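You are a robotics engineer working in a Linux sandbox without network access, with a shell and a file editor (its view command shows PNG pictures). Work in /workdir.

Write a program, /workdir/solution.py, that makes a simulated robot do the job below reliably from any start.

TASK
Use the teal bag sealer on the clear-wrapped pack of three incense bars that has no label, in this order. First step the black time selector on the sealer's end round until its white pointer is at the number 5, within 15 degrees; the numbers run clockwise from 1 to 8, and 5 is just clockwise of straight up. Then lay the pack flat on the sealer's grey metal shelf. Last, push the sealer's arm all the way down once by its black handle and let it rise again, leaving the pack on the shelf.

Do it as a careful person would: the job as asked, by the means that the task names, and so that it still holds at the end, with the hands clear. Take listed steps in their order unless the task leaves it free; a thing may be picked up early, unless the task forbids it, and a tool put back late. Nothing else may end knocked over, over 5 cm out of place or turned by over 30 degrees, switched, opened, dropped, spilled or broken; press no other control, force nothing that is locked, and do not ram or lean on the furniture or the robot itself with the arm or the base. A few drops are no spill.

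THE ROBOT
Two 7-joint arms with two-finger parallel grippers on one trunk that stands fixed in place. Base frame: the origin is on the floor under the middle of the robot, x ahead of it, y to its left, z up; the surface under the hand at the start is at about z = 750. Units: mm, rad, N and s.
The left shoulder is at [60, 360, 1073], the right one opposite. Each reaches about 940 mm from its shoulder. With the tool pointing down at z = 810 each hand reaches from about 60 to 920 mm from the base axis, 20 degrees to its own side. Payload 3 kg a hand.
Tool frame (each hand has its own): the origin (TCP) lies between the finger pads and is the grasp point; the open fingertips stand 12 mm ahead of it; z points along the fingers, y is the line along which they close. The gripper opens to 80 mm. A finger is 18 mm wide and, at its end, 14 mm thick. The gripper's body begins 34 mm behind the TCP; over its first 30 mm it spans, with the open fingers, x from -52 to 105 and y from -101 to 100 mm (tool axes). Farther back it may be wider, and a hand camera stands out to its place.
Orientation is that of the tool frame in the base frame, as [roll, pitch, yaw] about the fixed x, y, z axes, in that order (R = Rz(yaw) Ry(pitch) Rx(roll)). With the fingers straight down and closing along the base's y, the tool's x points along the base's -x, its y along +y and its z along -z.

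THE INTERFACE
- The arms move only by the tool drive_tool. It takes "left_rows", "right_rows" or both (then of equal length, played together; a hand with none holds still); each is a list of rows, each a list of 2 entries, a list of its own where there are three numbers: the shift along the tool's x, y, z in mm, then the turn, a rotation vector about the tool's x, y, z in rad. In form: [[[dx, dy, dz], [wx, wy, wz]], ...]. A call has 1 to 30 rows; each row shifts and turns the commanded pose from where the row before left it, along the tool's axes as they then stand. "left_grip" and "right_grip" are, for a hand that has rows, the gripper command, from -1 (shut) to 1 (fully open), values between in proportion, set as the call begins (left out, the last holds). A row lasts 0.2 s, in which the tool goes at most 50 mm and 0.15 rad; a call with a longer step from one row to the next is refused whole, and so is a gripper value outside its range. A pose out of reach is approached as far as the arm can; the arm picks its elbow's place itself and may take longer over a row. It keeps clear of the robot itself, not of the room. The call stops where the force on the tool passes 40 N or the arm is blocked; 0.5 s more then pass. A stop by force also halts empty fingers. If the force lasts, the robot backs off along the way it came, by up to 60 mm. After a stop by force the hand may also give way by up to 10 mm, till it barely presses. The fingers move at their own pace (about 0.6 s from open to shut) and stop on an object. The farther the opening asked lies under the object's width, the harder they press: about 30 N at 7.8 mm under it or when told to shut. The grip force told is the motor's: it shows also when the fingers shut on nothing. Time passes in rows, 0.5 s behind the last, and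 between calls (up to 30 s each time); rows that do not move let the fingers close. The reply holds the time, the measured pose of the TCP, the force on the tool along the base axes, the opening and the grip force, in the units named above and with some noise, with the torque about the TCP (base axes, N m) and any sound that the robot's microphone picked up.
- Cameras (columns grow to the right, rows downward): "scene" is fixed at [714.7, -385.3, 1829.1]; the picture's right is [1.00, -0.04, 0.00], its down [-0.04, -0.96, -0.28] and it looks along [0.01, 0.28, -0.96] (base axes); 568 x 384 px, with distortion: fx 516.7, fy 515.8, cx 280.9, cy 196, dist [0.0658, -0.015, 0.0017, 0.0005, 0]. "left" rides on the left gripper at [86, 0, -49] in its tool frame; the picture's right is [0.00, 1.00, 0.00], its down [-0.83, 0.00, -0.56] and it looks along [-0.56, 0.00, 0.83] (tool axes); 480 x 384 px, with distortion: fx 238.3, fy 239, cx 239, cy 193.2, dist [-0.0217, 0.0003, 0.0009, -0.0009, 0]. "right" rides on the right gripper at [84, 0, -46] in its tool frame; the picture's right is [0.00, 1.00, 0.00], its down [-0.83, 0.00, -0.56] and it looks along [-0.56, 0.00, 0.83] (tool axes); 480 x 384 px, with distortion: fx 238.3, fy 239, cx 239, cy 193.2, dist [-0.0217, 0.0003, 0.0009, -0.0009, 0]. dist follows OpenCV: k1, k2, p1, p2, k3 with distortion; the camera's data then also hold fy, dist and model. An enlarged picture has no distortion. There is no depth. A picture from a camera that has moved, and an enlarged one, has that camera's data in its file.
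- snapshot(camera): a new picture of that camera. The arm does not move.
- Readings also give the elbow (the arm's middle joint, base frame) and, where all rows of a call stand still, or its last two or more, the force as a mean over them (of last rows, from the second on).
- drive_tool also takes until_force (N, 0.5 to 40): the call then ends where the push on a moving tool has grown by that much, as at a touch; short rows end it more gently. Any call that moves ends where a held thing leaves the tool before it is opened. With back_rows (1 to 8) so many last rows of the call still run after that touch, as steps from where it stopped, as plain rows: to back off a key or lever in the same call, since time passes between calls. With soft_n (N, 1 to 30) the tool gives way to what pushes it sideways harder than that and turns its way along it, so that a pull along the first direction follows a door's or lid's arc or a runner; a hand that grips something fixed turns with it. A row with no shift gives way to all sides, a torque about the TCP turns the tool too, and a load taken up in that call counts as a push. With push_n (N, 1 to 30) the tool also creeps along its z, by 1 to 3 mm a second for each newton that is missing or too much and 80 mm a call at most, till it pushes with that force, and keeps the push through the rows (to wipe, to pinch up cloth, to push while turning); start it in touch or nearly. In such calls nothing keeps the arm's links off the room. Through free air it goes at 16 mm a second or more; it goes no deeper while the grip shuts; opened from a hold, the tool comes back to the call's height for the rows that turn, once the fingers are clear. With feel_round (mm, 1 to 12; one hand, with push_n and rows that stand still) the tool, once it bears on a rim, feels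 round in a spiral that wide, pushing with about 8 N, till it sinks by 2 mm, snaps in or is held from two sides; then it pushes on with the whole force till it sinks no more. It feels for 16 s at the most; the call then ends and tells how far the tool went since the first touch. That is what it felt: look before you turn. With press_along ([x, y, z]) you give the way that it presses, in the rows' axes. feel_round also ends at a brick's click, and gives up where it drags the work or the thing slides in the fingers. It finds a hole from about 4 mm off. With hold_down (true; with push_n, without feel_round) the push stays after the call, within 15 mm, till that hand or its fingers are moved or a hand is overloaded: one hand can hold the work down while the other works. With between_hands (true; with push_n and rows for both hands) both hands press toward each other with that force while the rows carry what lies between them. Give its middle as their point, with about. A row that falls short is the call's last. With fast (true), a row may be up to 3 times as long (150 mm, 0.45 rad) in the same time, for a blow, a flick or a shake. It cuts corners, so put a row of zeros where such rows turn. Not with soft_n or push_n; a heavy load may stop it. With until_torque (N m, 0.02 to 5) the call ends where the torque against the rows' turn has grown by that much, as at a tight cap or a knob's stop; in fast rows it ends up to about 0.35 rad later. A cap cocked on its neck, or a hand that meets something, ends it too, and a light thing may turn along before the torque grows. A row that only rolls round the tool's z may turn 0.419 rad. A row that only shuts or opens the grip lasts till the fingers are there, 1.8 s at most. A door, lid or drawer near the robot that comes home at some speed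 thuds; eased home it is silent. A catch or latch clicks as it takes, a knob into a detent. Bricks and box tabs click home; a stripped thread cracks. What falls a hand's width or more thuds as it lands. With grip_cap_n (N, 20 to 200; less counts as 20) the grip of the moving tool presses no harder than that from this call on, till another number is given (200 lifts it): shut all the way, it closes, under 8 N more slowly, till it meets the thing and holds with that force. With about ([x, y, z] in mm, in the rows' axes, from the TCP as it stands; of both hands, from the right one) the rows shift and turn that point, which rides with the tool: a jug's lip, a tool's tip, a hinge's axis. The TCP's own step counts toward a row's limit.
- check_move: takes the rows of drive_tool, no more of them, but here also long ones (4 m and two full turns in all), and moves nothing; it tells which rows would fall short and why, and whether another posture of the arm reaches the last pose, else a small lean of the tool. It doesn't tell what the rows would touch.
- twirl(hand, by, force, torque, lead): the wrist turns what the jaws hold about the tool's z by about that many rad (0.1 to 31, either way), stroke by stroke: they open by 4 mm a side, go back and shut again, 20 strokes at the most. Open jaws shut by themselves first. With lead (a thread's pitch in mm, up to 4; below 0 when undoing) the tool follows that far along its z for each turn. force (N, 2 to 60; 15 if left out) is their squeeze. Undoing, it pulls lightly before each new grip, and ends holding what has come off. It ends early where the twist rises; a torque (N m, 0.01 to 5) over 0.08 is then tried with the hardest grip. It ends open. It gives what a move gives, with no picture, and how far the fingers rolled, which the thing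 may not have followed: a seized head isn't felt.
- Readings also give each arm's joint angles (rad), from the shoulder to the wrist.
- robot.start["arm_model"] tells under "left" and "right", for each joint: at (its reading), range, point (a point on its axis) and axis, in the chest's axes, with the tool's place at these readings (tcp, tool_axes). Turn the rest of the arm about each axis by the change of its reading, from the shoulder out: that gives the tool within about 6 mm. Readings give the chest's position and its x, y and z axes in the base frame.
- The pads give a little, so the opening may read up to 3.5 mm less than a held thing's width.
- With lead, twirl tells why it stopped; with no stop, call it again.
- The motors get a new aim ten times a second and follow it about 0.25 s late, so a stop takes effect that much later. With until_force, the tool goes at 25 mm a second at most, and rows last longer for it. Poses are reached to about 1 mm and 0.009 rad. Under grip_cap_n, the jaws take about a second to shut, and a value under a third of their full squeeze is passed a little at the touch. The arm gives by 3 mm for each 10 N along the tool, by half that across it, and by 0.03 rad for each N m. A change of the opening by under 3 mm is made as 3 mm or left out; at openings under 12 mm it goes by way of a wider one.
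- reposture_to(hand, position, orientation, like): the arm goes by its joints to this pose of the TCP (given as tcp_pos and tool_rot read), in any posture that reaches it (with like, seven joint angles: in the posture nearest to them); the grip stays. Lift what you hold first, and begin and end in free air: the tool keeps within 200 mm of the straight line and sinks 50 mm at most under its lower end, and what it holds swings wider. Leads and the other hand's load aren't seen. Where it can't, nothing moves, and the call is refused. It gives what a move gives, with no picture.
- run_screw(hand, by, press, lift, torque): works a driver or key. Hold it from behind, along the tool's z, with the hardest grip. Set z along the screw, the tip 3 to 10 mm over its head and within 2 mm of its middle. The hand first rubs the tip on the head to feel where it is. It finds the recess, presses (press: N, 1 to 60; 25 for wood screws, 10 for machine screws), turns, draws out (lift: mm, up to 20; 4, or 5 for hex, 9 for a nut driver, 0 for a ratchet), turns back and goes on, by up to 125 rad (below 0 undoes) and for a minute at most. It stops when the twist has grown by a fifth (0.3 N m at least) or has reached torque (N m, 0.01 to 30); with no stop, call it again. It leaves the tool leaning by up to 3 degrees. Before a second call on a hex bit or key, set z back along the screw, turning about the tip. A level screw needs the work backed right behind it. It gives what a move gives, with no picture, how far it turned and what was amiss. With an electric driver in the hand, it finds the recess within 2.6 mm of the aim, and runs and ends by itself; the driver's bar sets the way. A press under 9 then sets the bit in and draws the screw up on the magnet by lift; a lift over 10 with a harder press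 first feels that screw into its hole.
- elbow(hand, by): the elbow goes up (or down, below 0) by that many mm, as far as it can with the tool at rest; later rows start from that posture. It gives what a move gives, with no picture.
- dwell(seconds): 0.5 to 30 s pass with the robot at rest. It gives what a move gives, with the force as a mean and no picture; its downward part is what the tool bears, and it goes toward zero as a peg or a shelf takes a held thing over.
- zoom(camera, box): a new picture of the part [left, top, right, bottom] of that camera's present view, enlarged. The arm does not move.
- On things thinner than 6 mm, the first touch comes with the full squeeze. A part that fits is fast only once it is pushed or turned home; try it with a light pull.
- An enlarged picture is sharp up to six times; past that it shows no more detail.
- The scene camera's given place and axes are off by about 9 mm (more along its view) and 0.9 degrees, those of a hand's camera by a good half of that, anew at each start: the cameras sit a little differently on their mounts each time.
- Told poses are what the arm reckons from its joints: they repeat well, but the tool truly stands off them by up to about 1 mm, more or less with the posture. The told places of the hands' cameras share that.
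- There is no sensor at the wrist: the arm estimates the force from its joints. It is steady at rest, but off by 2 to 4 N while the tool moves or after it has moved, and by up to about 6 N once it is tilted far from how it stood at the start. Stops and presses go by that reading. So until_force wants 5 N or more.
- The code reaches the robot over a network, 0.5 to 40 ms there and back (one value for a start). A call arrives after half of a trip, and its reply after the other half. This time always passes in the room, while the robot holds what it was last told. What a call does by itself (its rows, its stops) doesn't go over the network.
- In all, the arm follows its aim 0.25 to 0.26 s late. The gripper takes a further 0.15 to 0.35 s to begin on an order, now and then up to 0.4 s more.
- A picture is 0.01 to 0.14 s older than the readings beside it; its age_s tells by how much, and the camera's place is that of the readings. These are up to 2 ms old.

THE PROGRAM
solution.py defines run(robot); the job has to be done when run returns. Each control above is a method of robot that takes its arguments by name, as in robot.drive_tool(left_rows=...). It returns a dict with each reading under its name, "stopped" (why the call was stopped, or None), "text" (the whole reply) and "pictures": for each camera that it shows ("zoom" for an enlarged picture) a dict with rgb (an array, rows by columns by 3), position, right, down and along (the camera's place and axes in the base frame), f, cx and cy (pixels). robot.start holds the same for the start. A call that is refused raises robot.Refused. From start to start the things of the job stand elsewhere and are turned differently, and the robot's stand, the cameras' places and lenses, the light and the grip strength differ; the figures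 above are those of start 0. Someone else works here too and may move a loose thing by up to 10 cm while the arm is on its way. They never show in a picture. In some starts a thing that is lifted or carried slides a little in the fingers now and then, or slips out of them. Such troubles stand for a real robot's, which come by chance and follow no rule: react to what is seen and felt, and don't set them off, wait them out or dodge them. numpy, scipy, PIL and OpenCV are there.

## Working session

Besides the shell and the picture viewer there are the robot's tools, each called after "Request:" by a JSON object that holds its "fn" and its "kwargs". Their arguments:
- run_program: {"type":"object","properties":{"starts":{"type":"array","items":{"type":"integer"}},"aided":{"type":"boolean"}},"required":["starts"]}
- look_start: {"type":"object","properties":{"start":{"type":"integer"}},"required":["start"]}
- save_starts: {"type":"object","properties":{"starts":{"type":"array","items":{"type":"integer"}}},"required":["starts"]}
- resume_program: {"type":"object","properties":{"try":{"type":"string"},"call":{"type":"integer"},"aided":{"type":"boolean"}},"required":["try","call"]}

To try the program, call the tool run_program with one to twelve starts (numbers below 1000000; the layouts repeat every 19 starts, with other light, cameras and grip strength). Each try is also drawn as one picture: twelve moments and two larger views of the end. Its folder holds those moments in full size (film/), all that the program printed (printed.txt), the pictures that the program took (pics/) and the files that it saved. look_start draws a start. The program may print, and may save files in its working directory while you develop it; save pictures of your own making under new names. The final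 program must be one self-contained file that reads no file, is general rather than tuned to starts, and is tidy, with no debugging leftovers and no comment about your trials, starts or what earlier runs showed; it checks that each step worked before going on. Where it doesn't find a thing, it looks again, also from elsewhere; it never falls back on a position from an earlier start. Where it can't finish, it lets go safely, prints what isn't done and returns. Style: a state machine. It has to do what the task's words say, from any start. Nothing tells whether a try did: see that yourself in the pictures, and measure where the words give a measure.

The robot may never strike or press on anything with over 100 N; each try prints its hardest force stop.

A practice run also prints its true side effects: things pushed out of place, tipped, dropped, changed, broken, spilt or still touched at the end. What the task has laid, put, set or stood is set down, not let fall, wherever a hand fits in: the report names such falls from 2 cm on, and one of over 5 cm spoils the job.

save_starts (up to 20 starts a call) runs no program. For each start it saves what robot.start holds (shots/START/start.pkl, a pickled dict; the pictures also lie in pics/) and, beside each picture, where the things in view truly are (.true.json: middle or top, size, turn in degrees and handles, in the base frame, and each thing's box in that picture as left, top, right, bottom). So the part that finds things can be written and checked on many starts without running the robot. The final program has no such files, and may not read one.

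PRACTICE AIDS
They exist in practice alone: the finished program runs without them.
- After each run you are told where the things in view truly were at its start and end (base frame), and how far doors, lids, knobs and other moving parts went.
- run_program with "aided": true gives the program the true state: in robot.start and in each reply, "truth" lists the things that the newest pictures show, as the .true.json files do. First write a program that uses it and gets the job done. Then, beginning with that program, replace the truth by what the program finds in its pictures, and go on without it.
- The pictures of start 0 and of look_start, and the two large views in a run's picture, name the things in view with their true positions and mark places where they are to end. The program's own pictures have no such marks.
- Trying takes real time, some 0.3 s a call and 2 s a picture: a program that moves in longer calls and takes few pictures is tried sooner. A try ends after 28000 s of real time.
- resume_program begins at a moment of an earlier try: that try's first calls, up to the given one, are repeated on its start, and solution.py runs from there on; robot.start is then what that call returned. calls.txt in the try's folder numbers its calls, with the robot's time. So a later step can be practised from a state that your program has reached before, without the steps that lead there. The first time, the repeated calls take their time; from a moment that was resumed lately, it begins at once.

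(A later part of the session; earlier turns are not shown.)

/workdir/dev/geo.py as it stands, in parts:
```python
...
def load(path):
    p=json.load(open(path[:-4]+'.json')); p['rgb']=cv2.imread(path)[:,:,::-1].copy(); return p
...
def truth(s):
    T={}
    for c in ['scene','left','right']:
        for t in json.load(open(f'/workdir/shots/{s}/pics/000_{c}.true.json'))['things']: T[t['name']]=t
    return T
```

```bash
cd /workdir/dev; cat p_view.py p_sealer.py p_pack.py
```

```text
# ---------------------------------------------------------------- pictures

class View:
    """A picture and its camera. `fix` corrects the told camera: a shift and a turn in its own axes."""

    def __init__(self, picture, fix=None):
        self.rgb = blur(picture["rgb"], 0.7)
        self.size = np.array(self.rgb.shape[1::-1])
        self.shown = np.ones(self.rgb.shape[:2], np.uint8)      # 0 where the fingers are in the way
        r, g, b = np.moveaxis(np.log(self.rgb + 10), -1, 0)
        self.bright = (r + g + b) / 3
        self.green, self.blue = g - r, b - g
        self.yellow = np.log(self.rgb + 45) @ np.float32([0.5, 0.5, -1])
        self.focal = np.array([picture["f"], picture.get("fy", picture["f"])], float)
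        self.middle = np.array([picture["cx"], picture["cy"]], float)
        self.dist = np.array(picture.get("dist", np.zeros(5)), float)
        axes = np.array([picture[k] for k in ("right", "down", "along")], float).T
        self.eye = Pose(np.array(picture["position"], float), axes)
        if fix is not None:
            self.eye = self.eye * Pose(fix[:3], rotmat(fix[3:]))

    def project(self, points):
        """Pixels of points; those behind or far beside the camera land outside the picture."""
        c = self.eye.local(points)
        depth = np.maximum(c[..., 2], np.hypot(c[..., 0], c[..., 1]) / 2 + 1e-6)
        x, y = c[..., 0] / depth, c[..., 1] / depth
        k1, k2, p1, p2, k3 = self.dist
        r2 = np.minimum(x * x + y * y, 2.0)
        radial = 1 + r2 * (k1 + r2 * (k2 + r2 * k3))
        u = x * radial + 2 * p1 * x * y + p2 * (r2 + 2 * x * x)
        v = y * radial + 2 * p2 * x * y + p1 * (r2 + 2 * y * y)
        return np.stack([u, v], -1) * self.focal + self.middle

    def on_level(self, pixels, z):
        """Where the rays through these pixels meet the level plane at height z."""
        flat = ((np.asarray(pixels, float) - self.middle) / self.focal).reshape(-1, 1, 2)
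        flat = cv2.undistortPoints(flat, np.eye(3), self.dist).reshape(-1, 2)
        rays = np.c_[flat, np.ones(len(flat))] @ self.eye.R.T
        return self.eye.p + rays * ((z - self.eye.p[2]) / np.minimum(rays[:, 2:], -1e-3))

    def sample(self, image, points):
        """Values of one of this view's maps at a raster of points, and which of them it shows."""
        uv = self.project(points).astype(np.float32)
        inside = cv2.remap(self.shown, uv, None, cv2.INTER_NEAREST) > 0
        return cv2.remap(image, uv, None, cv2.INTER_LINEAR, borderMode=cv2.BORDER_REPLICATE), inside


def grid(half_u, half_v, step):
    """Coordinates of a raster about zero: u along its columns, v along its rows."""
    u, v = (np.arange(-round(h / step), round(h / step) + 1) * step for h in (half_u, half_v))
    return np.meshgrid(u, v)


def blur(image, sigma):
    return cv2.GaussianBlur(np.asarray(image, np.float32), (0, 0), sigma)


def ramp(x, low, high):
    return np.clip((x - low) / (high - low), 0, 1)


def climb(score, start, steps, halvings):
    """Pattern search for the greatest score near `start`."""
    best, steps = np.array(start, float), np.array(steps, float)
    value = score(best)
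    for _ in range(halvings):
        for _ in range(15):
            tries = best + np.vstack([np.diag(steps), -np.diag(steps)])
            values = [score(t) for t in tries]
            if max(values) <= value:
                break
            best, value = tries[np.argmax(values)], max(values)
        steps /= 2
    return best, value


def peaks(score, count, spacing):
    """Row and column of the highest maxima that lie at least `spacing` cells apart."""
    score, found = score.copy(), []
    for _ in range(count):
        _, _, _, (col, row) = cv2.minMaxLoc(score)
        found.append((row, col))
        cv2.circle(score, (col, row), spacing, -9.0, -1)
    return found


def level_points(u, v, z):
    return np.stack(np.broadcast_arrays(u, v, z), -1)


# ---------------------------------------------------------------- seeing the sealer

TEAL, STRIP = 1, 2


def draw_sealer(view, sealer):
    """The picture's pixels that the teal parts and the orange sealing strip would cover."""
    arm = sealer * arm_frame()
    parts = [(sealer, BODY, TEAL)]
    if sealer.local(view.eye.p)[0] < 0:
        parts.append((sealer, ((0, 0), (-33, 33), (-23, 23)), 0))
    parts += [(sealer, SHELF[:2] + ((DECK, DECK),), 0),
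              (sealer, ((25, 245), (-22, 22), (DECK, DECK)), 0),
              (sealer, ((25, 245), (-15, 15), (DECK, DECK + 1)), STRIP),
              (sealer, HINGE_BLOCK, TEAL)]
    top = [(arm, ARM_BAR, TEAL), (arm, HANDLE, 0)]
    parts += top if arm.local(view.eye.p)[2] > HANDLE[2][0] else top[::-1]
    points = np.array([frame.at(corners(*box)) for frame, box, _ in parts])
    labels = np.zeros(view.size[::-1], np.uint8)
    for outline, (_, _, label) in zip(np.round(view.project(points) * 16).astype(np.int32), parts):
        cv2.fillConvexPoly(labels, cv2.convexHull(outline), label, cv2.LINE_8, 4)
    return labels * view.shown


def sealer_colours(view):
    """How teal and how orange each pixel is, against the tint of the picture's bright parts."""
    pale = (view.bright > np.percentile(view.bright, 70)) & (view.rgb.max(-1) < 250)
    green, blue = (blur(c, 0.7) - (np.median(c[pale]) if pale.any() else 0) for c in (view.green, view.blue))
    teal = ramp(green, 0.13, 0.25) * ramp(np.abs(blue - 0.06), 0.25, 0.15) * view.shown
    return teal.astype(np.float32), ramp(-blue, 0.12, 0.28).astype(np.float32)


def find_sealer(views, z, guess=None):
    """The sealer's pose that best explains the teal in these views, or None."""
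    seen = [(view, *sealer_colours(view)) for view in views]
    seen = [(view, teal, orange, teal.sum()) for view, teal, orange in seen if teal.sum() > 150]
    if not seen:
        return None

    def pose(x):
        return upright([x[0], x[1], z], x[2]) * upright([-160, 0, 0])

    def overlaps(x):
        for view, teal, orange, teal_area in seen:
            labels = draw_sealer(view, pose(x))
            body, strip = (cv2.compare(labels, label, cv2.CMP_EQ) for label in (TEAL, STRIP))
            body_area, strip_area = cv2.countNonZero(body), cv2.countNonZero(strip)
            hit = cv2.mean(teal, body)[0] * body_area + cv2.mean(orange, strip)[0] * strip_area
            yield 2 * hit / (teal_area + body_area + 2 * strip_area)

    def score(x):
        return sum(overlaps(x))

    starts = [] if guess is None else [np.r_[guess.at([160, 0, 0])[:2], guess.yaw]]
    for view, teal, _, _ in seen:
        row, col = peaks(blur(teal, 12), 1, 1)[0]
        spot = view.on_level([col, row], z + DECK)[0]
        starts += [np.r_[spot[:2] + turn("z", yaw)[:2, 0] * along, yaw]
                   for yaw in range(0, 360, 20) for along in (-110, 0, 110)]
    rough = [climb(score, x, (24, 24, 8), 2) for x in sorted(starts, key=score)[-5:]]
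    best, _ = climb(score, max(rough, key=lambda r: r[1])[0], (8, 8, 2), 5)
    return pose(best) if max(overlaps(best)) > 0.62 else None


def arm_is_up(view, sealer):
    """The sealing strip shows only while the sealer's arm is raised."""
    strip = draw_sealer(view, sealer) == STRIP
    return strip.any() and sealer_colours(view)[1][strip].mean() > 0.4


def on_face(sealer, y, z, x=0.0):
    return sealer.at(level_points(x, y, z))


def fit_line(along, across):
    """Slope and offset of the line that most points agree with, and the share that do."""
    i, j = np.triu_indices(len(along), 3)
    slopes = (across[j] - across[i]) / (along[j] - along[i])
    offsets = across[i] - slopes * along[i]
    near = np.abs(slopes[:, None] * along + offsets[:, None] - across) < 0.35
    best = near[np.argmax(near.sum(1))]
    return np.polyfit(along[best], across[best], 1), best.mean()


def find_plate(view, sealer):
    """Pixels of the corners of the white number plate in its teal frame, or None."""
    step = 0.5
    y, z = grid(80, 65, step)
    green, _ = view.sample(view.green, on_face(sealer, y, z))
    contrast, centre, half = 0.13, None, None
    for scale in np.arange(0.84, 1.2, 0.04):
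        size = scale * PLATE_HALF
        u, v = grid(size[0] + 4, size[1] + 4, step)
        depth = np.minimum(size[0] - np.abs(u), size[1] - np.abs(v))
        frame, rim = (depth < -0.5) & (depth > -3.6), (depth > 0.5) & (depth < 5)
        kernel = (frame / frame.sum() - rim / rim.sum()).astype(np.float32)
        _, value, _, (col, row) = cv2.minMaxLoc(cv2.filter2D(green, -1, kernel))
        if value > contrast:
            contrast, centre, half = value, np.array([y[row, col], z[row, col]]), size
    if centre is None:
        return None

    edges = {}
    for axis, sign in product((0, 1), (-1, 1)):
        depth, along = grid(4, 0.85 * half[1 - axis], 0.1)
        across, along = centre[axis] + sign * (half[axis] + depth), centre[1 - axis] + along
        points = on_face(sealer, across, along) if axis == 0 else on_face(sealer, along, across)
        rgb, inside = view.sample(view.rgb, points)
        tint = cv2.GaussianBlur(rgb[..., 1:].mean(-1) - 1.5 * rgb[..., 0], (0, 0), 3, sigmaY=6)
        rise = (np.gradient(tint, axis=1) * inside)[::12]
        edges[axis, sign], share = fit_line(along[::12, 0], across[0, rise.argmax(1)])
        if share < 0.45 or inside[:, inside.shape[1] // 2].mean() < 0.6:
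            return None
    found = []
    for side, end in product((-1, 1), repeat=2):
        (a, b), (c, d) = edges[0, side], edges[1, end]
        found.append(np.linalg.solve([[1, -a], [-c, 1]], [b, d]))
    return view.project(on_face(sealer, *np.transpose(found)))


def fit_plate(sightings, sealer, calibrate):
    """The sealer's pose from (view, plate corners) pairs; with `calibrate` also the camera's fix.

    Returns the pose, the fix and the misfit in mm. Each view may be off by a little on its own.
    """
    def errors(x):
        points = upright(x[:3], x[3]).at(PLATE_CORNERS)
        fix = Pose(x[4:7], rotmat(np.radians(x[7:10])))
        for (view, pixels), slack in zip(sightings, x[10:].reshape(-1, 3)):
            told = view.eye.at((view.eye * fix).local(points + slack))
            yield (view.project(told) - pixels).ravel() * np.linalg.norm(view.eye.p - x[:3]) / view.focal[0]

    def residuals(x):
        height, spread = (TABLE_Z + AXIS_HEIGHT, 1.0) if calibrate else (sealer.p[2], 1e-3)
        lift = x[2] - height
        return np.r_[np.concatenate(list(errors(x))) / 0.08, x[10:] / 0.5, x[4:7] / (5 * spread),
                     x[7:10] / (0.5 * spread), wrap(x[3] - sealer.yaw) / 3, 3 * np.tanh(lift / 3)]

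    start = np.r_[sealer.p, sealer.yaw, np.zeros(6 + 3 * len(sightings))]
    x = least_squares(residuals, start, x_scale="jac").x
    misfit = max(np.abs(np.concatenate(list(errors(x)))).max(), np.abs(x[10:]).max() / 2)
    return upright(x[:3], x[3]), np.r_[x[4:7], np.radians(x[7:10])], misfit


def read_pointer(view, sealer):
    """Degrees clockwise of straight up of the white bar on the knob's front, or None."""
    angles = np.radians(np.arange(-180, 180))[:, None]
    radii = np.linspace(3.5, 10, 14)

    def band(offset, centre):
        y = -radii * np.sin(angles) + offset * np.cos(angles) + centre[0]
        z = radii * np.cos(angles) + offset * np.sin(angles) + centre[1]
        return view.sample(view.bright, on_face(sealer, y, z, -KNOB_LENGTH))[0]

    best, found = 0.35, None
    for centre in product(np.arange(-1.5, 1.6, 0.25), (-1.0, 0.0, 1.0)):
        bar = (band(-0.9, centre) + band(0.9, centre)) / 2
        contrast = (bar - (band(-1.9, centre) + band(1.9, centre)) / 2).mean(1)
        if contrast.max() > best:
            best, found = contrast.max(), float(np.degrees(angles[contrast.argmax(), 0]))
    return found


# ---------------------------------------------------------------- seeing the pack and the tape roll
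# The pack's frame lies in the middle of its top, with x along its bars.

def pack_outline():
    """Points round the bars' outline, their outward normals, and the side that each is on."""
    along, across = np.linspace(-66, 66, 15), np.linspace(-15, 15, 5)
    points, normals, sides = [], [], []
    for side, (axis, sign) in enumerate(product((0, 1), (-1, 1))):
        for t in (across, along)[axis]:
            point, normal = np.array([t, t, -2.0]), np.zeros(3)
            point[axis], normal[axis] = sign * BARS_HALF[axis], sign
            points.append(point)
            normals.append(normal)
            sides.append(side)
    return np.array(points), np.array(normals), np.array(sides)


OUTLINE, OUTWARD, OUTLINE_SIDE = pack_outline()


def seen_outline(view, pack):
    """The outline as this camera sees it: where a side of the bars shows, it lies lower."""
    shows = np.sum((pack.local(view.eye.p) - OUTLINE) * OUTWARD, axis=1) > 0
    return OUTLINE - 6.0 * shows[:, None] * UP


def pack_quality(view, pack):
    """How much yellower than all round it a pack at this pose is, all over."""
    u, v = np.meshgrid(np.linspace(-70, 70, 57), (-14.0, 0.0, 14.0))
    bars, inside = view.sample(view.yellow, pack.at(level_points(u, v, -1.0)))
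    if inside.mean() < 0.75:
        return 0.0
    cells = cv2.medianBlur(bars, 3)[inside]
    ring = seen_outline(view, pack)[:, None] + OUTWARD[:, None] * np.arange(6, 12)[:, None]
    around, shown = view.sample(view.yellow, pack.at(ring))
    sides = [np.median(around[on]) for on in (shown & (OUTLINE_SIDE == s)[:, None] for s in range(4)) if on.any()]
    return np.percentile(cells, 8) - max(sides) if len(sides) > 2 else 0.0


def fit_pack(views, pack, free=False):
    """Move the pack's pose onto the edges in these views. If `free`, height and tilt may change too."""
    depths = np.arange(-14, 14.1, 0.5)
    start, x = pack, np.zeros(6)

    def pose(x):
        return start * Pose(x[:3], rotmat(np.radians(x[3:])))

    def residuals(x):
        pack, misses = pose(x), []
        for eye, edge, outline, normal in edges:
            eye, edge = pack.local(eye), pack.local(edge)
            hit = eye + (edge - eye) * ((outline[:, 2] - eye[2]) / (edge[:, 2] - eye[2]))[:, None]
            misses.append(np.sum((hit - outline) * normal, axis=1))
        return np.r_[np.concatenate(misses), x / ((40, 40, 15, 8, 12, 30) if free else (40, 40, .01, .01, .01, 30))]

    for reach in (12, 7, 4):
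        edges = []
        for view in views:
            outline = seen_outline(view, pack)
            rays = outline[:, None] + OUTWARD[:, None] * depths[:, None]
            beside = np.cross(UP, OUTWARD)[:, None]
            samples = [view.sample(view.yellow, pack.at(rays + beside * t)) for t in (-3, -1.5, 0, 1.5, 3)]
            profile = cv2.GaussianBlur(np.mean([s[0] for s in samples], axis=0), (0, 0), 3, sigmaY=0.01)
            fall = -np.gradient(profile, axis=1) * samples[2][1] * (np.abs(depths) <= reach)
            clear = fall.max(1) > max(0.35 * np.median(fall.max(1)), 1e-3)
            edge = pack.at(rays[np.arange(len(rays)), fall.argmax(1)])
            edges.append((view.eye.p, edge[clear], outline[clear], OUTWARD[clear]))
        x = least_squares(residuals, x, loss="soft_l1", x_scale="jac").x
        pack = pose(x)
    return pack


def find_pack(view, sealer, centre, radius, z):
    """Quality and pose of the best likeness of the pack with its top at height z near `centre`."""
    step = 3.0
    u, v = grid(radius + 100, radius + 100, step)
    points = level_points(u + centre[0], v + centre[1], z)
    yellow, inside = view.sample(view.yellow, points)
    yellow = np.maximum(np.where(inside, yellow, -1), np.median(view.yellow)).astype(np.float32)
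    eye, rays = sealer.local(view.eye.p), (points - view.eye.p) @ sealer.R
    on_strip = box_distance(eye + rays * (DECK - eye[2]) / rays[..., 2:], BODY) < 12
    a, b = grid(93, 93, step)
    yaws, scores = np.arange(0, 180, 6), []
    for yaw in yaws:
        local = upright([0, 0, 0], yaw).local(level_points(a, b, 0.0))
        depth = np.min(BARS_HALF - np.abs(local[..., :2]), axis=-1)
        bars, ring = depth > 1, (depth < -2) & (depth > -14)
        scores.append(cv2.filter2D(yellow, -1, (bars / bars.sum() - ring / ring.sum()).astype(np.float32)))
    score = np.where(inside & ~on_strip & (np.hypot(u, v) <= radius), np.max(scores, axis=0), -1).astype(np.float32)
    best = (0.0, None)
    for row, col in peaks(score, 7, 14):
        if score[row, col] > 0.03:
            yaw = yaws[np.argmax([s[row, col] for s in scores])]
            pack = fit_pack([view], upright([u[row, col] + centre[0], v[row, col] + centre[1], z], yaw))
            best = max(best, (pack_quality(view, pack), pack), key=lambda found: found[0])
    return best


def find_roll(view, centre, radius, z):
    """Middle of the tape roll, by its pale rim at height z near `centre`, or None."""
    step = 2.0
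    u, v = grid(radius + 60, radius + 60, step)
    bright, inside = view.sample(view.bright, level_points(u + centre[0], v + centre[1], z))
    a, b = grid(56, 56, step)
    r, sector = np.hypot(a, b), (np.arctan2(b, a) / (2 * np.pi) * 12 % 12).astype(int)
    contrasts = []
    for k in range(12):
        rim, hole, outside = (cv2.filter2D(bright, -1, (band / band.sum()).astype(np.float32))
                              for band in ((sector == k) & (r > lo) & (r < hi)
                                           for lo, hi in ((40.5, 46), (31, 36), (50, 55))))
        contrasts.append(np.minimum(rim - hole, rim - outside))
    score = (np.sort(contrasts, axis=0)[4] * inside).astype(np.float32)
    row, col = peaks(score, 1, 1)[0]
    return np.array([u[row, col] + centre[0], v[row, col] + centre[1]]) if score[row, col] > 0.2 else None
```

```bash
cd /workdir/dev; cat p_dev.py xlib.py geo.py mont.py; ls /workdir /workdir/runs; ls /workdir/runs/009_start2; cat /workdir/solution.py | tail -40
```

```text
# ---- development logging
import pickle
np.set_printoptions(precision=1, suppress=True, linewidth=220)
LOG = []
class Spy:
    def __init__(s, robot):
        s.r = robot; s.start = robot.start; s.Refused = robot.Refused; s.truth = {t['name']: t for t in robot.start.get('truth') or []}; s.n = 0; s.job = None; s.pics = []
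    def __getattr__(s, name):
        def call(**kw):
            rep = getattr(s.r, name)(**kw); s.n += 1
            for t in rep.get('truth') or []: s.truth[t['name']] = t
            if name in ('snapshot', 'zoom'):
                j = s.job
                s.pics.append((s.n, s.state, list(rep['pictures'].values())[0], dict(s.truth), j.room and tuple(j.room.sealer), j.arm and j.arm.camera_fix))
                LOG.append(f'  {s.n} {name} {kw.get("camera")}')
            elif name != 'check_move':
                h = kw.get('hand') or ('left' if 'left_rows' in kw else 'right')
                opts = {k: v for k, v in kw.items() if not k.endswith('rows')}
                extra = {k: v for k, v in rep.items() if k in ('heard',)}
                LOG.append(f"  {s.n} t={rep['time']} {h[0]} n={len(kw.get(h+'_rows',[]))} {opts} p={rep[h+'_tcp_pos']} F={rep[h+'_wrist_force']} w={rep[h+'_gripper_width']} q={np.round(rep[h+'_joint angles'],2).tolist()} el={np.round(rep[h+'_elbow'])} {(rep['stopped'] or '').replace('the force on the tool changed by as much as was asked; the commanded pose now lies on the row','TOUCH').replace(chr(39)+'s line, as far along as the tool got','')} {extra or ''}")
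                if rep['stopped'] and 'until_force' not in kw or extra and s.state != 'press': print('   ', s.n, s.state, rep['stopped'], extra)
            return rep
        return call
def run(robot):
    spy = Spy(robot); job = Job(spy); spy.job = job; spy.state = ''
    def wrapstate(name):
        f = getattr(job, name)
        def g():
            spy.state = name; LOG.append(f'== {name}'); STATES.append(f'{name}@{spy.n}')
            try: return f()
            finally:
                T = spy.truth
                if job.room and 'sealer time dial' in T:
                    d = T['sealer time dial']; S = upright(d['pivot'], np.degrees(np.arctan2(d['axis'][1], d['axis'][0])))
                    LOG.append(f"   sealer err {S.local(job.room.sealer.p)} {wrap(job.room.sealer.yaw-S.yaw):.1f} dial {d['now']} roll {job.room.roll} true {T.get('packing tape roll',{}).get('centre')}")
                if job.pack is not None:
                    k = T.get('unlabelled incense pack', {})
                    LOG.append(f"   pack {job.pack.p} {job.pack.yaw:.1f} local {job.room.sealer.local(job.pack.p)} true {k.get('centre')} {k.get('yaw')} tilt {k.get('tilt')}")
                if name == 'approach_pack' and job.plan is not None: LOG.append('   plan ' + str([getattr(x, 'p', x) if not isinstance(x, list) else len(x) for x in job.plan]))
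        g.__name__ = name; setattr(job, name, g)
    STATES = []
    names = [n for n, f in Job.__dict__.items() if callable(f)]
    for n in names[names.index('find_sealer'):names.index('let_go')]: wrapstate(n)
    try: job.run()
    except SystemExit: print('exit')
    finally:
        print(' '.join(STATES)); open('log.txt', 'w').write('\n'.join(LOG) + '\n'); pickle.dump(spy.pics, open('pics.pkl', 'wb'))
import numpy as np, cv2, pickle
from scipy.spatial.transform import Rotation as Rot
np.set_printoptions(precision=1,suppress=True)
class X:
    def __init__(s,robot):
        s.r=robot; s.last=robot.start; s.cmd={h:s.pose(h) for h in ('left','right')}; s.truth={t['name']:t for t in robot.start.get('truth',[])}; s.pics=[]
    def pose(s,h):
        return np.array(s.last[h+'_tcp_pos'],float), Rot.from_euler('xyz',s.last[h+'_tool_rot']).as_matrix()
    def rows(s,frm,P,R,mm=45,rad=0.13):
        p0,R0=frm
        w=Rot.from_matrix(R0.T@R).as_rotvec()
        n=max(1,int(np.ceil(max(np.linalg.norm(P-p0)/mm,np.linalg.norm(w)/rad))))
        return [[((R0@Rot.from_rotvec(w*i/n).as_matrix()).T@((P-p0)/n)).tolist(),(w/n).tolist()] for i in range(n)]
    def drive(s,h,rows,grip=None,**kw):
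        a={h+'_rows':rows}
        if grip is not None: a[h+'_grip']=grip
        s.last=s.r.drive_tool(**a,**kw); return s.last
    def path(s,h,poses,grip=None,mm=45,rad=0.13,tag='',**kw):
        rows=[];frm=s.cmd[h]
        for P,R in poses:
            P=np.array(P,float); rows+=s.rows(frm,P,R,mm,rad); frm=(P,R)
        for i in range(0,len(rows),30):
            s.drive(h,rows[i:i+30],grip,**kw)
            if s.last['stopped']: break
        s.cmd[h]=s.pose(h) if s.last['stopped'] else frm
        s.say(h,*frm,tag=tag)
        return s.last
    def move(s,h,P,R,**kw): return s.path(h,[(P,R)],**kw)
    def grip(s,h,g,**kw):
        s.drive(h,[[[0,0,0],[0,0,0]]],g,**kw); s.say(h,*s.cmd[h],tag='grip')
    def say(s,h,P=None,R=None,tag=''):
        p,Rm=s.pose(h);L=s.last
        print(f"{tag} t={L['time']} {h[0]}",p,'err',None if P is None else p-P,None if R is None else round(Rot.from_matrix(Rm@R.T).magnitude(),3),'F',L[h+'_wrist_force'],'w',L[h+'_gripper_width'],L[h+'_finger_force'],'el',np.round(L[h+'_elbow']),'q',np.round(L[h+'_joint angles'],2).tolist(),L['stopped'] or '',[l for l in L['text'].split('\n') if not l.startswith(('left','right','chest','time','stops so far'))] or '')
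    def note(s,r,tag):
        for t in r.get('truth') or []: s.truth[t['name']]=t
        p=list(r['pictures'].values())[0]; s.pics.append((tag,p,dict(s.truth))); return p
    def snap(s,c,tag=''): return s.note(s.r.snapshot(camera=c),tag)
    def zoom(s,c,box,tag=''): return s.note(s.r.zoom(camera=c,box=[int(b) for b in box]),tag)
def frame(z,x):
    z=np.array(z,float);z/=np.linalg.norm(z);x=np.array(x,float);x=x-z*(x@z);x/=np.linalg.norm(x)
    return np.c_[x,np.cross(z,x),z]
def rot(a,d): return Rot.from_euler(a,d,degrees=True).as_matrix()
def pitched(p,yaw=0):
    p=np.radians(p)
    return rot('z',yaw)@frame([np.cos(p),0,-np.sin(p)],[-np.sin(p),0,-np.cos(p)])
def proj(p,P):
    P=np.atleast_2d(np.asarray(P,float)); c=(P-np.array(p['position']))@np.array([p['right'],p['down'],p['along']]).T
    K=np.array([[p['f'],0,p['cx']],[0,p.get('fy',p['f']),p['cy']],[0,0,1.]])
    uv,_=cv2.projectPoints(c,np.zeros(3),np.zeros(3),K,np.array(p.get('dist',[0]*5),float)); return uv.reshape(-1,2)
def zoom_at(x,c,P,w,tag=''):
    p=x.snap(c,tag); u,v=proj(p,P)[0]; H,W=p['rgb'].shape[:2]; h=w*H/W
    u=np.clip(u,w/2,W-w/2);v=np.clip(v,h/2,H-h/2)
    return x.zoom(c,[u-w/2,v-h/2,u+w/2,v+h/2],tag+'z')
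import numpy as np, cv2, json, pickle
from scipy.spatial.transform import Rotation as Rot
def K_of(p):
    return np.array([[p['f'],0,p['cx']],[0,p.get('fy',p['f']),p['cy']],[0,0,1.]])
def D_of(p): return np.array(p.get('dist',[0,0,0,0,0]),float)
def R_of(p): return np.array([p['right'],p['down'],p['along']],float)
def proj(p,P):
    P=np.atleast_2d(np.asarray(P,float)); c=(P-np.array(p['position']))@R_of(p).T
    uv,_=cv2.projectPoints(c,np.zeros(3),np.zeros(3),K_of(p),D_of(p)); return uv.reshape(-1,2)
def ray(p,uv):
    uv=np.atleast_2d(np.asarray(uv,float)); n=cv2.undistortPoints(uv.reshape(-1,1,2),K_of(p),D_of(p)).reshape(-1,2)
    return np.c_[n,np.ones(len(n))]@R_of(p)
def onz(p,uv,z):
    d=ray(p,uv); o=np.array(p['position']); return o+d*((z-o[2])/d[:,2])[:,None]
def load(path):
    p=json.load(open(path[:-4]+'.json')); p['rgb']=cv2.imread(path)[:,:,::-1].copy(); return p
def start(s): return pickle.load(open(f'/workdir/shots/{s}/start.pkl','rb'))
def truth(s):
    T={}
    for c in ['scene','left','right']:
        for t in json.load(open(f'/workdir/shots/{s}/pics/000_{c}.true.json'))['things']: T[t['name']]=t
    return T
import sys,cv2,numpy as np,os
out=sys.argv[1];cols=int(sys.argv[2]);ims=[]
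for f in sys.argv[3:]:
    im=cv2.imread(f); c=np.zeros((384,480,3),np.uint8)
    k=min(480/im.shape[1],384/im.shape[0]); im=cv2.resize(im,None,fx=k,fy=k,interpolation=cv2.INTER_AREA)[:384,:480]
    c[:im.shape[0],:im.shape[1]]=im
    cv2.putText(c,'/'.join(f.split('/')[-3::2]),(4,14),0,0.45,(0,255,255),1);ims.append(c)
while len(ims)%cols: ims.append(np.zeros_like(ims[0]))
cv2.imwrite(out,np.vstack([np.hstack(ims[i:i+cols]) for i in range(0,len(ims),cols)]))
/workdir:
dev
pics
runs
shots
solution.py
start0

/workdir/runs:
002_start1
003_start0
004_start0
005_start0
006_start14
006_start7
006_start9
007_start3
008_start3
008_start6
009_start0
009_start1
009_start14
009_start15
009_start2
009_start4
009_start5
009_start9
010_start2
calls.txt
film
film.png
log.txt
pics
pics.pkl
printed.txt
solution.py
    def grip(s,h,g,**kw):
        s.drive(h,[[[0,0,0],[0,0,0]]],g,**kw); s.say(h,*s.cmd[h],tag='grip')
    def say(s,h,P=None,R=None,tag=''):
        p,Rm=s.pose(h);L=s.last
        print(f"{tag} t={L['time']} {h[0]}",p,'err',None if P is None else p-P,None if R is None else round(Rot.from_matrix(Rm@R.T).magnitude(),3),'F',L[h+'_wrist_force'],'w',L[h+'_gripper_width'],L[h+'_finger_force'],'el',np.round(L[h+'_elbow']),'q',np.round(L[h+'_joint angles'],2).tolist(),L['stopped'] or '',[l for l in L['text'].split('\n') if not l.startswith(('left','right','chest','time','stops so far'))] or '')
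    def note(s,r,tag):
        for t in r.get('truth') or []: s.truth[t['name']]=t
        p=list(r['pictures'].values())[0]; s.pics.append((tag,p,dict(s.truth))); return p
    def snap(s,c,tag=''): return s.note(s.r.snapshot(camera=c),tag)
    def zoom(s,c,box,tag=''): return s.note(s.r.zoom(camera=c,box=[int(b) for b in box]),tag)
def frame(z,x):
    z=np.array(z,float);z/=np.linalg.norm(z);x=np.array(x,float);x=x-z*(x@z);x/=np.linalg.norm(x)
    return np.c_[x,np.cross(z,x),z]
def rot(a,d): return Rot.from_euler(a,d,degrees=True).as_matrix()
def pitched(p,yaw=0):
    p=np.radians(p)
    return rot('z',yaw)@frame([np.cos(p),0,-np.sin(p)],[-np.sin(p),0,-np.cos(p)])
def proj(p,P):
    P=np.atleast_2d(np.asarray(P,float)); c=(P-np.array(p['position']))@np.array([p['right'],p['down'],p['along']]).T
    K=np.array([[p['f'],0,p['cx']],[0,p.get('fy',p['f']),p['cy']],[0,0,1.]])
    uv,_=cv2.projectPoints(c,np.zeros(3),np.zeros(3),K,np.array(p.get('dist',[0]*5),float)); return uv.reshape(-1,2)
def zoom_at(x,c,P,w,tag=''):
    p=x.snap(c,tag); u,v=proj(p,P)[0]; H,W=p['rgb'].shape[:2]; h=w*H/W
    u=np.clip(u,w/2,W-w/2);v=np.clip(v,h/2,H-h/2)
    return x.zoom(c,[u-w/2,v-h/2,u+w/2,v+h/2],tag+'z')
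def run(robot):
    x=X(robot);h='right'
    def st(tag):
        x.snap(h,tag);k=x.truth['unlabelled incense pack'];p,_=x.pose(h);L=x.last
        print(tag,'t',L['time'],'tcp',p,'w',L['right_gripper_width'],'ff',L['right_finger_force'],'F',L['right_wrist_force'],'pack',k['centre'],k['yaw'],k['tilt'],k['foot_top_z'],(L['stopped'] or '')[:70])
    def mv(d,mm,**kw):
        P,R=x.cmd[h];rows=x.rows(x.cmd[h],P+d,R,mm);x.drive(h,rows,**kw);x.cmd[h]=x.pose(h) if x.last['stopped'] else (P+d,R)
    mv(np.array([0,0,-12.]),1,until_force=6);st('touch')
    x.drive(h,[[[0,0,0],[0,0,0]]],-1);st('shut')
    for k in range(6):
        mv(np.array([0,0,15.]),15);st('up')
        if x.last['right_gripper_width']<30: return
    for k in range(4):
        mv(np.array([0,25.*(-1)**k,0]),12);st('side')
        if x.last['right_gripper_width']<30: return
```

```bash
cd /workdir/runs; cat 009_start2/printed.txt; cut -c1-230 009_start2/log.txt | sed -n '60,150p'; cat 010_start2/printed.txt
```

```text
    52 carry stopped in row 4 (right hand): the held thing left the tool; the commanded pose is now the measured one {}
carry: the right hand was stopped: stopped in row 4 (right hand): the held thing left the tool; the commanded pose is now the measured one
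    65 carry stopped in row 4 (right hand): the held thing left the tool; the commanded pose is now the measured one {}
carry: the right hand was stopped: stopped in row 4 (right hand): the held thing left the tool; the commanded pose is now the measured one
    79 carry stopped in row 8 (right hand): the held thing left the tool; the commanded pose is now the measured one {}
carry: the right hand was stopped: stopped in row 8 (right hand): the held thing left the tool; the commanded pose is now the measured one
Not done: lay the pack on the shelf; push the sealer's arm down; let the sealer's arm rise
find_sealer@0 make_room@0 measure_sealer@1 read_timer@13 turn_timer@15 read_timer@37 survey@41 approach_pack@44 pick@46 carry@51 recover@52 survey@55 approach_pack@57 pick@59 carry@64 recover@65 survey@68 approach_pack@70 pick@72 carry@77 recover@79 survey@82 approach_pack@88 survey@90 approach_pack@96 survey@98 approach_pack@105 survey@107 approach_pack@113 survey@115 approach_pack@121 survey@123 approach_pack@129 survey@131 approach_pack@137 survey@140 approach_pack@146 survey@148 approach_pack@154 survey@156 approach_pack@162 survey@164 approach_pack@170 give_up@172
== approach_pack
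  45 t=77.1 r n=10 {} p=[701.9, 20.6, 857.9] F=[1.6, 0.4, -0.7] w=80.2 q=[0.44, 0.87, 0.13, 1.3, -0.12, 0.97, 0.85] el=[ 322. -224. 1213.]  
  46 snapshot right
   sealer err [0.8 0.6 1.5] 0.1 dial 155.4 roll [585.3 132.6] true [587.0, 129.0, 774.0]
   pack [700.4  21.7 763.5] 165.5 local [-48.7 331.1 -21. ] true [700.0, 21.0, 756.0] -105.0 tilt 0
   plan [1, array([ 0. , -0. ,  2.5]), array([ 0.,  0., 92.]), 1, array([ 824.5, -172.2,  825.5])]
== pick
  47 t=78.4 r n=1 {'right_grip': 0.8} p=[701.9, 20.5, 858.0] F=[1.6, 0.5, -0.8] w=71.8 q=[0.44, 0.87, 0.13, 1.3, -0.12, 0.97, 0.85] el=[ 322. -224. 1213.]  
  48 t=79.5 r n=3 {} p=[701.5, 21.4, 858.1] F=[1.6, 1.0, 0.0] w=71.8 q=[0.45, 0.87, 0.13, 1.3, -0.12, 0.97, 0.85] el=[ 321. -223. 1213.]  
  49 t=83.2 r n=16 {'until_force': 8.0} p=[702.0, 21.1, 778.6] F=[0.9, 0.6, -1.8] w=71.8 q=[0.46, 1.02, 0.11, 1.26, -0.12, 0.87, 0.85] el=[ 336. -214. 1170.]  
  50 t=85.2 r n=7 {'until_force': 8.0} p=[702.2, 20.8, 766.3] F=[1.5, 0.7, 0.0] w=71.8 q=[0.46, 1.04, 0.11, 1.24, -0.12, 0.86, 0.85] el=[ 338. -213. 1161.]  
  51 t=86.8 r n=1 {'right_grip': -1.0} p=[702.1, 21.0, 766.2] F=[1.7, 0.5, -0.6] w=48.3 q=[0.46, 1.04, 0.11, 1.24, -0.12, 0.86, 0.85] el=[ 338. -213. 1161.]  
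   sealer err [0.8 0.6 1.5] 0.1 dial 155.4 roll [585.3 132.6] true [587.0, 129.0, 774.0]
   pack [700.4  21.7 763.5] 165.5 local [-48.7 331.1 -21. ] true [700.0, 21.0, 756.0] -105.0 tilt 0
== carry
  52 t=88.1 r n=9 {} p=[701.6, 21.4, 816.3] F=[1.0, -0.3, -0.8] w=8.7 q=[0.46, 0.94, 0.11, 1.29, -0.12, 0.92, 0.85] el=[ 329. -218. 1192.] stopped in row 4 (right hand): the held thing left the tool; the commanded pose is now the 
   sealer err [0.8 0.6 1.5] 0.1 dial 155.4 roll [585.3 132.6] true [587.0, 129.0, 774.0]
   pack [700.4  21.7 763.5] 165.5 local [-48.7 331.1 -21. ] true [700.0, 20.0, 756.0] -105.0 tilt 0
== recover
  53 t=89.4 r n=1 {'right_grip': -0.2825} p=[701.5, 21.4, 816.3] F=[1.2, 0.5, -0.9] w=28.9 q=[0.46, 0.94, 0.11, 1.29, -0.12, 0.92, 0.85] el=[ 329. -218. 1192.]  
  54 t=92.3 r n=4 {'until_force': 16.0} p=[700.9, 21.1, 876.3] F=[1.1, 1.1, -1.9] w=28.9 q=[0.45, 0.84, 0.12, 1.31, -0.11, 1.0, 0.84] el=[ 317. -224. 1222.]  
  55 t=93.6 r n=1 {'right_grip': 1.0} p=[700.9, 21.1, 876.2] F=[1.1, 1.0, -1.9] w=80.2 q=[0.45, 0.84, 0.12, 1.31, -0.11, 1.0, 0.84] el=[ 317. -224. 1222.]  
   sealer err [0.8 0.6 1.5] 0.1 dial 155.4 roll [585.3 132.6] true [587.0, 129.0, 774.0]
   pack [700.4  21.7 763.5] 165.5 local [-48.7 331.1 -21. ] true [700.0, 20.0, 756.0] -105.0 tilt 0
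== survey
  56 t=96.4 r n=11 {} p=[619.1, -49.8, 1144.3] F=[1.4, -0.3, 0.3] w=80.2 q=[0.35, 0.26, 0.18, 1.55, -0.05, 1.34, 0.54] el=[ 203. -292. 1358.]  
  57 snapshot right
   sealer err [0.8 0.6 1.5] 0.1 dial 155.4 roll [587.3 130.6] true [587.0, 129.0, 774.0]
   pack [700.3  19.5 763.5] 164.9 local [-48.9 329.  -21. ] true [700.0, 20.0, 756.0] -105.0 tilt 0
== approach_pack
  58 t=102.2 r n=10 {} p=[699.9, 19.7, 857.9] F=[0.4, 0.3, -0.5] w=80.2 q=[0.46, 0.86, 0.11, 1.32, -0.1, 0.96, 0.85] el=[ 319. -222. 1216.]  
  59 snapshot right
   sealer err [0.8 0.6 1.5] 0.1 dial 155.4 roll [587.3 130.6] true [587.0, 129.0, 774.0]
   pack [700.2  21.7 763.5] 165.2 local [-49.  331.2 -21. ] true [700.0, 20.0, 756.0] -105.0 tilt 0
   plan [1, array([ 0. , -0. ,  2.5]), array([ 0.,  0., 92.]), 1, array([ 824.5, -172.2,  825.5])]
== pick
  60 t=103.6 r n=1 {'right_grip': 0.8} p=[699.8, 19.6, 857.9] F=[0.3, 0.3, -0.5] w=71.8 q=[0.46, 0.86, 0.11, 1.32, -0.1, 0.96, 0.85] el=[ 319. -222. 1216.]  
  61 t=104.7 r n=3 {} p=[700.0, 21.3, 857.6] F=[1.4, -0.3, -0.2] w=71.8 q=[0.46, 0.87, 0.11, 1.31, -0.1, 0.97, 0.84] el=[ 320. -222. 1215.]  
  62 t=108.6 r n=17 {'until_force': 8.0} p=[700.2, 22.1, 778.6] F=[-0.9, 0.4, -1.0] w=71.8 q=[0.47, 1.01, 0.1, 1.27, -0.11, 0.87, 0.85] el=[ 334. -212. 1171.]  
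  63 t=110.5 r n=7 {'until_force': 8.0} p=[699.6, 21.7, 766.1] F=[0.4, 0.4, -0.4] w=71.8 q=[0.47, 1.03, 0.1, 1.26, -0.11, 0.85, 0.85] el=[ 336. -211. 1164.]  
  64 t=112.1 r n=1 {'right_grip': -1.0} p=[699.5, 21.7, 766.1] F=[0.7, 0.4, -0.3] w=48.3 q=[0.47, 1.03, 0.09, 1.26, -0.11, 0.85, 0.85] el=[ 336. -211. 1164.]  
   sealer err [0.8 0.6 1.5] 0.1 dial 155.4 roll [587.3 130.6] true [587.0, 129.0, 774.0]
   pack [700.2  21.7 763.5] 165.2 local [-49.  331.2 -21. ] true [700.0, 21.0, 756.0] -105.0 tilt 0
== carry
  65 t=113.2 r n=9 {} p=[699.9, 21.2, 816.6] F=[0.5, 0.0, -2.3] w=23.9 q=[0.47, 0.94, 0.1, 1.3, -0.1, 0.9, 0.84] el=[ 327. -217. 1194.] stopped in row 4 (right hand): the held thing left the tool; the commanded pose is now the mea
   sealer err [0.8 0.6 1.5] 0.1 dial 155.4 roll [587.3 130.6] true [587.0, 129.0, 774.0]
   pack [700.2  21.7 763.5] 165.2 local [-49.  331.2 -21. ] true [701.0, 20.0, 756.0] -105.0 tilt 0
== recover
  66 t=114.6 r n=1 {'right_grip': 0.09749999999999992} p=[699.9, 21.3, 816.2] F=[0.6, 0.2, -1.6] w=43.7 q=[0.47, 0.94, 0.1, 1.3, -0.1, 0.9, 0.84] el=[ 327. -217. 1194.]  
  67 t=117.5 r n=4 {'until_force': 16.0} p=[699.7, 20.8, 876.4] F=[2.7, -0.5, -1.2] w=43.7 q=[0.46, 0.84, 0.1, 1.32, -0.09, 0.99, 0.84] el=[ 315. -223. 1224.]  
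  68 t=118.6 r n=1 {'right_grip': 1.0} p=[699.7, 20.8, 876.4] F=[2.6, -0.6, -1.2] w=79.8 q=[0.46, 0.84, 0.1, 1.32, -0.09, 0.99, 0.84] el=[ 315. -223. 1224.]  
   sealer err [0.8 0.6 1.5] 0.1 dial 155.4 roll [587.3 130.6] true [587.0, 129.0, 774.0]
   pack [700.2  21.7 763.5] 165.2 local [-49.  331.2 -21. ] true [701.0, 20.0, 756.0] -105.0 tilt 0
== survey
  69 t=121.3 r n=11 {} p=[618.8, -49.6, 1144.2] F=[1.5, 0.2, -1.5] w=79.8 q=[0.36, 0.26, 0.17, 1.55, -0.04, 1.34, 0.53] el=[ 203. -291. 1358.]  
  70 snapshot right
   sealer err [0.8 0.6 1.5] 0.1 dial 155.4 roll [587.3 130.6] true [587.0, 129.0, 774.0]
   pack [700.8  19.9 763.5] 164.9 local [-48.3 329.3 -21. ] true [701.0, 20.0, 756.0] -105.0 tilt 0
== approach_pack
  71 t=126.1 r n=10 {} p=[701.2, 20.0, 857.6] F=[1.0, 0.8, -0.2] w=79.8 q=[0.46, 0.87, 0.1, 1.31, -0.09, 0.96, 0.84] el=[ 319. -221. 1215.]  
  72 snapshot right
   sealer err [0.8 0.6 1.5] 0.1 dial 155.4 roll [587.3 130.6] true [587.0, 129.0, 774.0]
   pack [700.5  21.4 763.5] 165.1 local [-48.7 330.8 -21. ] true [701.0, 20.0, 756.0] -105.0 tilt 0
   plan [1, array([ 0. , -0. ,  2.5]), array([ 0.,  0., 92.]), 1, array([ 824.5, -172.2,  825.5])]
== pick
  73 t=127.5 r n=1 {'right_grip': 0.8} p=[701.1, 19.9, 857.6] F=[1.0, 0.7, -0.3] w=71.8 q=[0.46, 0.87, 0.1, 1.31, -0.09, 0.96, 0.84] el=[ 319. -221. 1215.]  
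  74 t=128.6 r n=3 {} p=[700.4, 21.3, 857.8] F=[0.9, 0.4, -0.9] w=71.8 q=[0.47, 0.87, 0.1, 1.31, -0.09, 0.96, 0.84] el=[ 319. -220. 1214.]  
  75 t=132.5 r n=17 {'until_force': 8.0} p=[700.7, 21.7, 777.9] F=[2.6, -0.4, -1.5] w=71.8 q=[0.48, 1.01, 0.09, 1.27, -0.09, 0.86, 0.85] el=[ 334. -211. 1171.]  
  76 t=134.4 r n=7 {'until_force': 8.0} p=[700.4, 21.3, 766.1] F=[1.7, 0.1, -1.8] w=71.8 q=[0.48, 1.04, 0.08, 1.26, -0.09, 0.85, 0.85] el=[ 336. -210. 1163.]  
  77 t=136.0 r n=1 {'right_grip': -1.0} p=[700.4, 21.4, 766.1] F=[1.7, 0.2, -1.5] w=48.3 q=[0.48, 1.04, 0.09, 1.26, -0.1, 0.85, 0.84] el=[ 336. -210. 1163.]  
   sealer err [0.8 0.6 1.5] 0.1 dial 155.4 roll [587.3 130.6] true [587.0, 129.0, 774.0]
   pack [700.5  21.4 763.5] 165.1 local [-48.7 330.8 -21. ] true [701.0, 21.0, 756.0] -105.0 tilt 0
== carry
  78 t=138.3 r n=9 {} p=[700.4, 21.2, 857.5] F=[0.9, 1.0, -0.5] w=48.3 q=[0.47, 0.87, 0.09, 1.31, -0.08, 0.96, 0.84] el=[ 319. -220. 1214.]  
  79 t=140.5 r n=16 {} p=[770.2, -86.6, 857.9] F=[1.5, 1.4, -0.6] w=6.8 q=[0.4, 0.93, -0.06, 1.19, 0.05, 1.02, 1.33] el=[ 340. -245. 1196.] stopped in row 8 (right hand): the held thing left the tool; the commanded pose is now the
   sealer err [0.8 0.6 1.5] 0.1 dial 155.4 roll [587.3 130.6] true [587.0, 129.0, 774.0]
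   pack [700.5  21.4 763.5] 165.1 local [-48.7 330.8 -21. ] true [708.0, -61.0, 788.0] -119.0 tilt 25
== recover
  80 t=141.6 r n=1 {'right_grip': -0.32999999999999996} p=[770.3, -86.6, 857.9] F=[1.7, 1.3, -0.4] w=27.0 q=[0.4, 0.93, -0.06, 1.19, 0.05, 1.02, 1.33] el=[ 340. -245. 1196.]  
  81 t=144.5 r n=4 {'until_force': 16.0} p=[769.6, -86.6, 917.6] F=[2.0, -0.4, -1.1] w=27.0 q=[0.41, 0.85, -0.06, 1.18, 0.05, 1.11, 1.33] el=[ 330. -249. 1220.]  
  82 t=145.8 r n=1 {'right_grip': 1.0} p=[769.6, -86.6, 917.5] F=[2.1, -0.4, -1.1] w=79.8 q=[0.41, 0.85, -0.06, 1.18, 0.05, 1.11, 1.33] el=[ 330. -249. 1220.]  
   sealer err [0.8 0.6 1.5] 0.1 dial 155.4 roll [587.3 130.6] true [587.0, 129.0, 774.0]
   pack [700.5  21.4 763.5] 165.1 local [-48.7 330.8 -21. ] true [708.0, -61.0, 788.0] -119.0 tilt 25
== survey
  83 t=148.7 r n=12 {} p=[618.4, -49.7, 1145.0] F=[1.6, 0.3, -0.4] w=79.8 q=[0.4, 0.25, 0.12, 1.55, -0.03, 1.34, 0.52] el=[ 202. -289. 1359.]  
  84 snapshot right
  85 t=152.1 r n=7 {} p=[478.6, -9.6, 1113.9] F=[0.4, 1.5, -1.6] w=79.8 q=[0.49, -0.04, 0.2, 2.0, 0.01, 1.18, 0.69] el=[ 114. -313. 1392.]  
  86 snapshot right
  87 t=156.3 r n=10 {} p=[728.6, -89.3, 1094.2] F=[0.6, 0.4, -2.3] w=79.8 q=[0.33, 0.57, 0.08, 1.19, -0.04, 1.38, 0.4] el=[ 286. -276. 1293.]  
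  88 snapshot right
   sealer err [0.8 0.6 1.5] 0.1 dial 155.4 roll [585.3 130.6] true [587.0, 129.0, 774.0]
touch t 87.3 tcp [702.3  21.6 763.4] w 71.8 ff 0.0 F [2.1, -0.2, -0.1] pack [700.0, 21.0, 756.0] -105.0 0 [750.0, 762.0] stopped in row 8 (right hand): the force on the tool changed by as muc
shut t 89.0 tcp [702.3  21.7 763.5] w 48.3 ff 25.2 F [1.8, 0.1, -0.6] pack [701.0, 22.0, 756.0] -105.0 0 [750.0, 762.0] 
up t 89.7 tcp [702.   21.3 777.5] w 41.0 ff 0.1 F [1.0, 0.0, -0.2] pack [701.0, 21.0, 756.0] -104.0 0 [750.0, 762.0] 
up t 90.1 tcp [702.3  21.4 780.3] w 32.7 ff 0.1 F [1.6, 1.2, 0.4] pack [701.0, 21.0, 756.0] -104.0 0 [750.0, 762.0] stopped in row 1 (right hand): the held thing left the tool; the comma
up t 90.8 tcp [701.3  21.3 794.5] w 0.0 ff 19.8 F [1.1, -0.4, -0.6] pack [701.0, 21.0, 756.0] -104.0 0 [750.0, 762.0] 
```

```bash
cd /workdir/dev; python3 -c "
from geo import *
T=truth(2)
for k,t in T.items(): print(k,{a:b for a,b in t.items() if a not in('name','box')})
P=pickle.load(open('../runs/009_start2/pics.pkl','rb'))
ims=[p for p in P if p[0] in (84,86,88,90,96,98)]
print([(p[0],p[1]) for p in P if p[0]>82])
im=np.vstack([np.hstack([p[2]['rgb'] for p in ims[i:i+3]]) for i in (0,3)])
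cv2.imwrite('m.png',im[:,:,::-1])
"
```

```text
sealer time dial {'centre': [742.0, -310.0, 783.0], 'handles': [[740.0, -310.0, 783.0]], 'moves': 'turns', 'axis': [1.0, 0.0, 0.0], 'pivot': [749.0, -310.0, 783.0], 'now': 38.6, 'shut_open': [0.0, 270.0]}
unlabelled incense pack {'centre': [700.0, 21.0, 756.0], 'size': [49.0, 166.0, 12.0], 'yaw': -105.0, 'tilt': 0, 'foot_top_z': [750.0, 762.0]}
sealer shelf {'top': [885.0, -205.0, 812.0], 'size': [260.0, 210.0], 'yaw': -90.0}
sealer arm {'centre': [904.0, -310.0, 917.0], 'handles': [[843.0, -310.0, 980.0]], 'moves': 'turns', 'axis': [0.0, -1.0, 0.0], 'pivot': [1047.0, -310.0, 829.0], 'now': -0.0, 'shut_open': [0.0, 30.0]}
packing tape roll {'centre': [587.0, 129.0, 774.0], 'size': [95.0, 94.0, 48.0], 'yaw': -90.0, 'tilt': 0, 'foot_top_z': [750.0, 798.0]}
[(84, 'survey'), (86, 'survey'), (88, 'survey'), (90, 'approach_pack'), (92, 'survey'), (94, 'survey'), (96, 'survey'), (98, 'approach_pack'), (101, 'survey'), (103, 'survey'), (105, 'survey'), (107, 'approach_pack'), (109, 'survey'), (111, 'survey'), (113, 'survey'), (115, 'approach_pack'), (117, 'survey'), (119, 'survey'), (121, 'survey'), (123, 'approach_pack'), (125, 'survey'), (127, 'survey'), (129, 'survey'), (131, 'approach_pack'), (133, 'survey'), (135, 'survey'), (137, 'survey'), (140, 'approach_pack'), (142, 'survey'), (144, 'survey'), (146, 'survey'), (148, 'approach_pack'), (150, 'survey'), (152, 'survey'), (154, 'survey'), (156, 'approach_pack'), (158, 'survey'), (160, 'survey'), (162, 'survey'), (164, 'approach_pack'), (166, 'survey'), (168, 'survey'), (170, 'survey'), (172, 'approach_pack')]
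```

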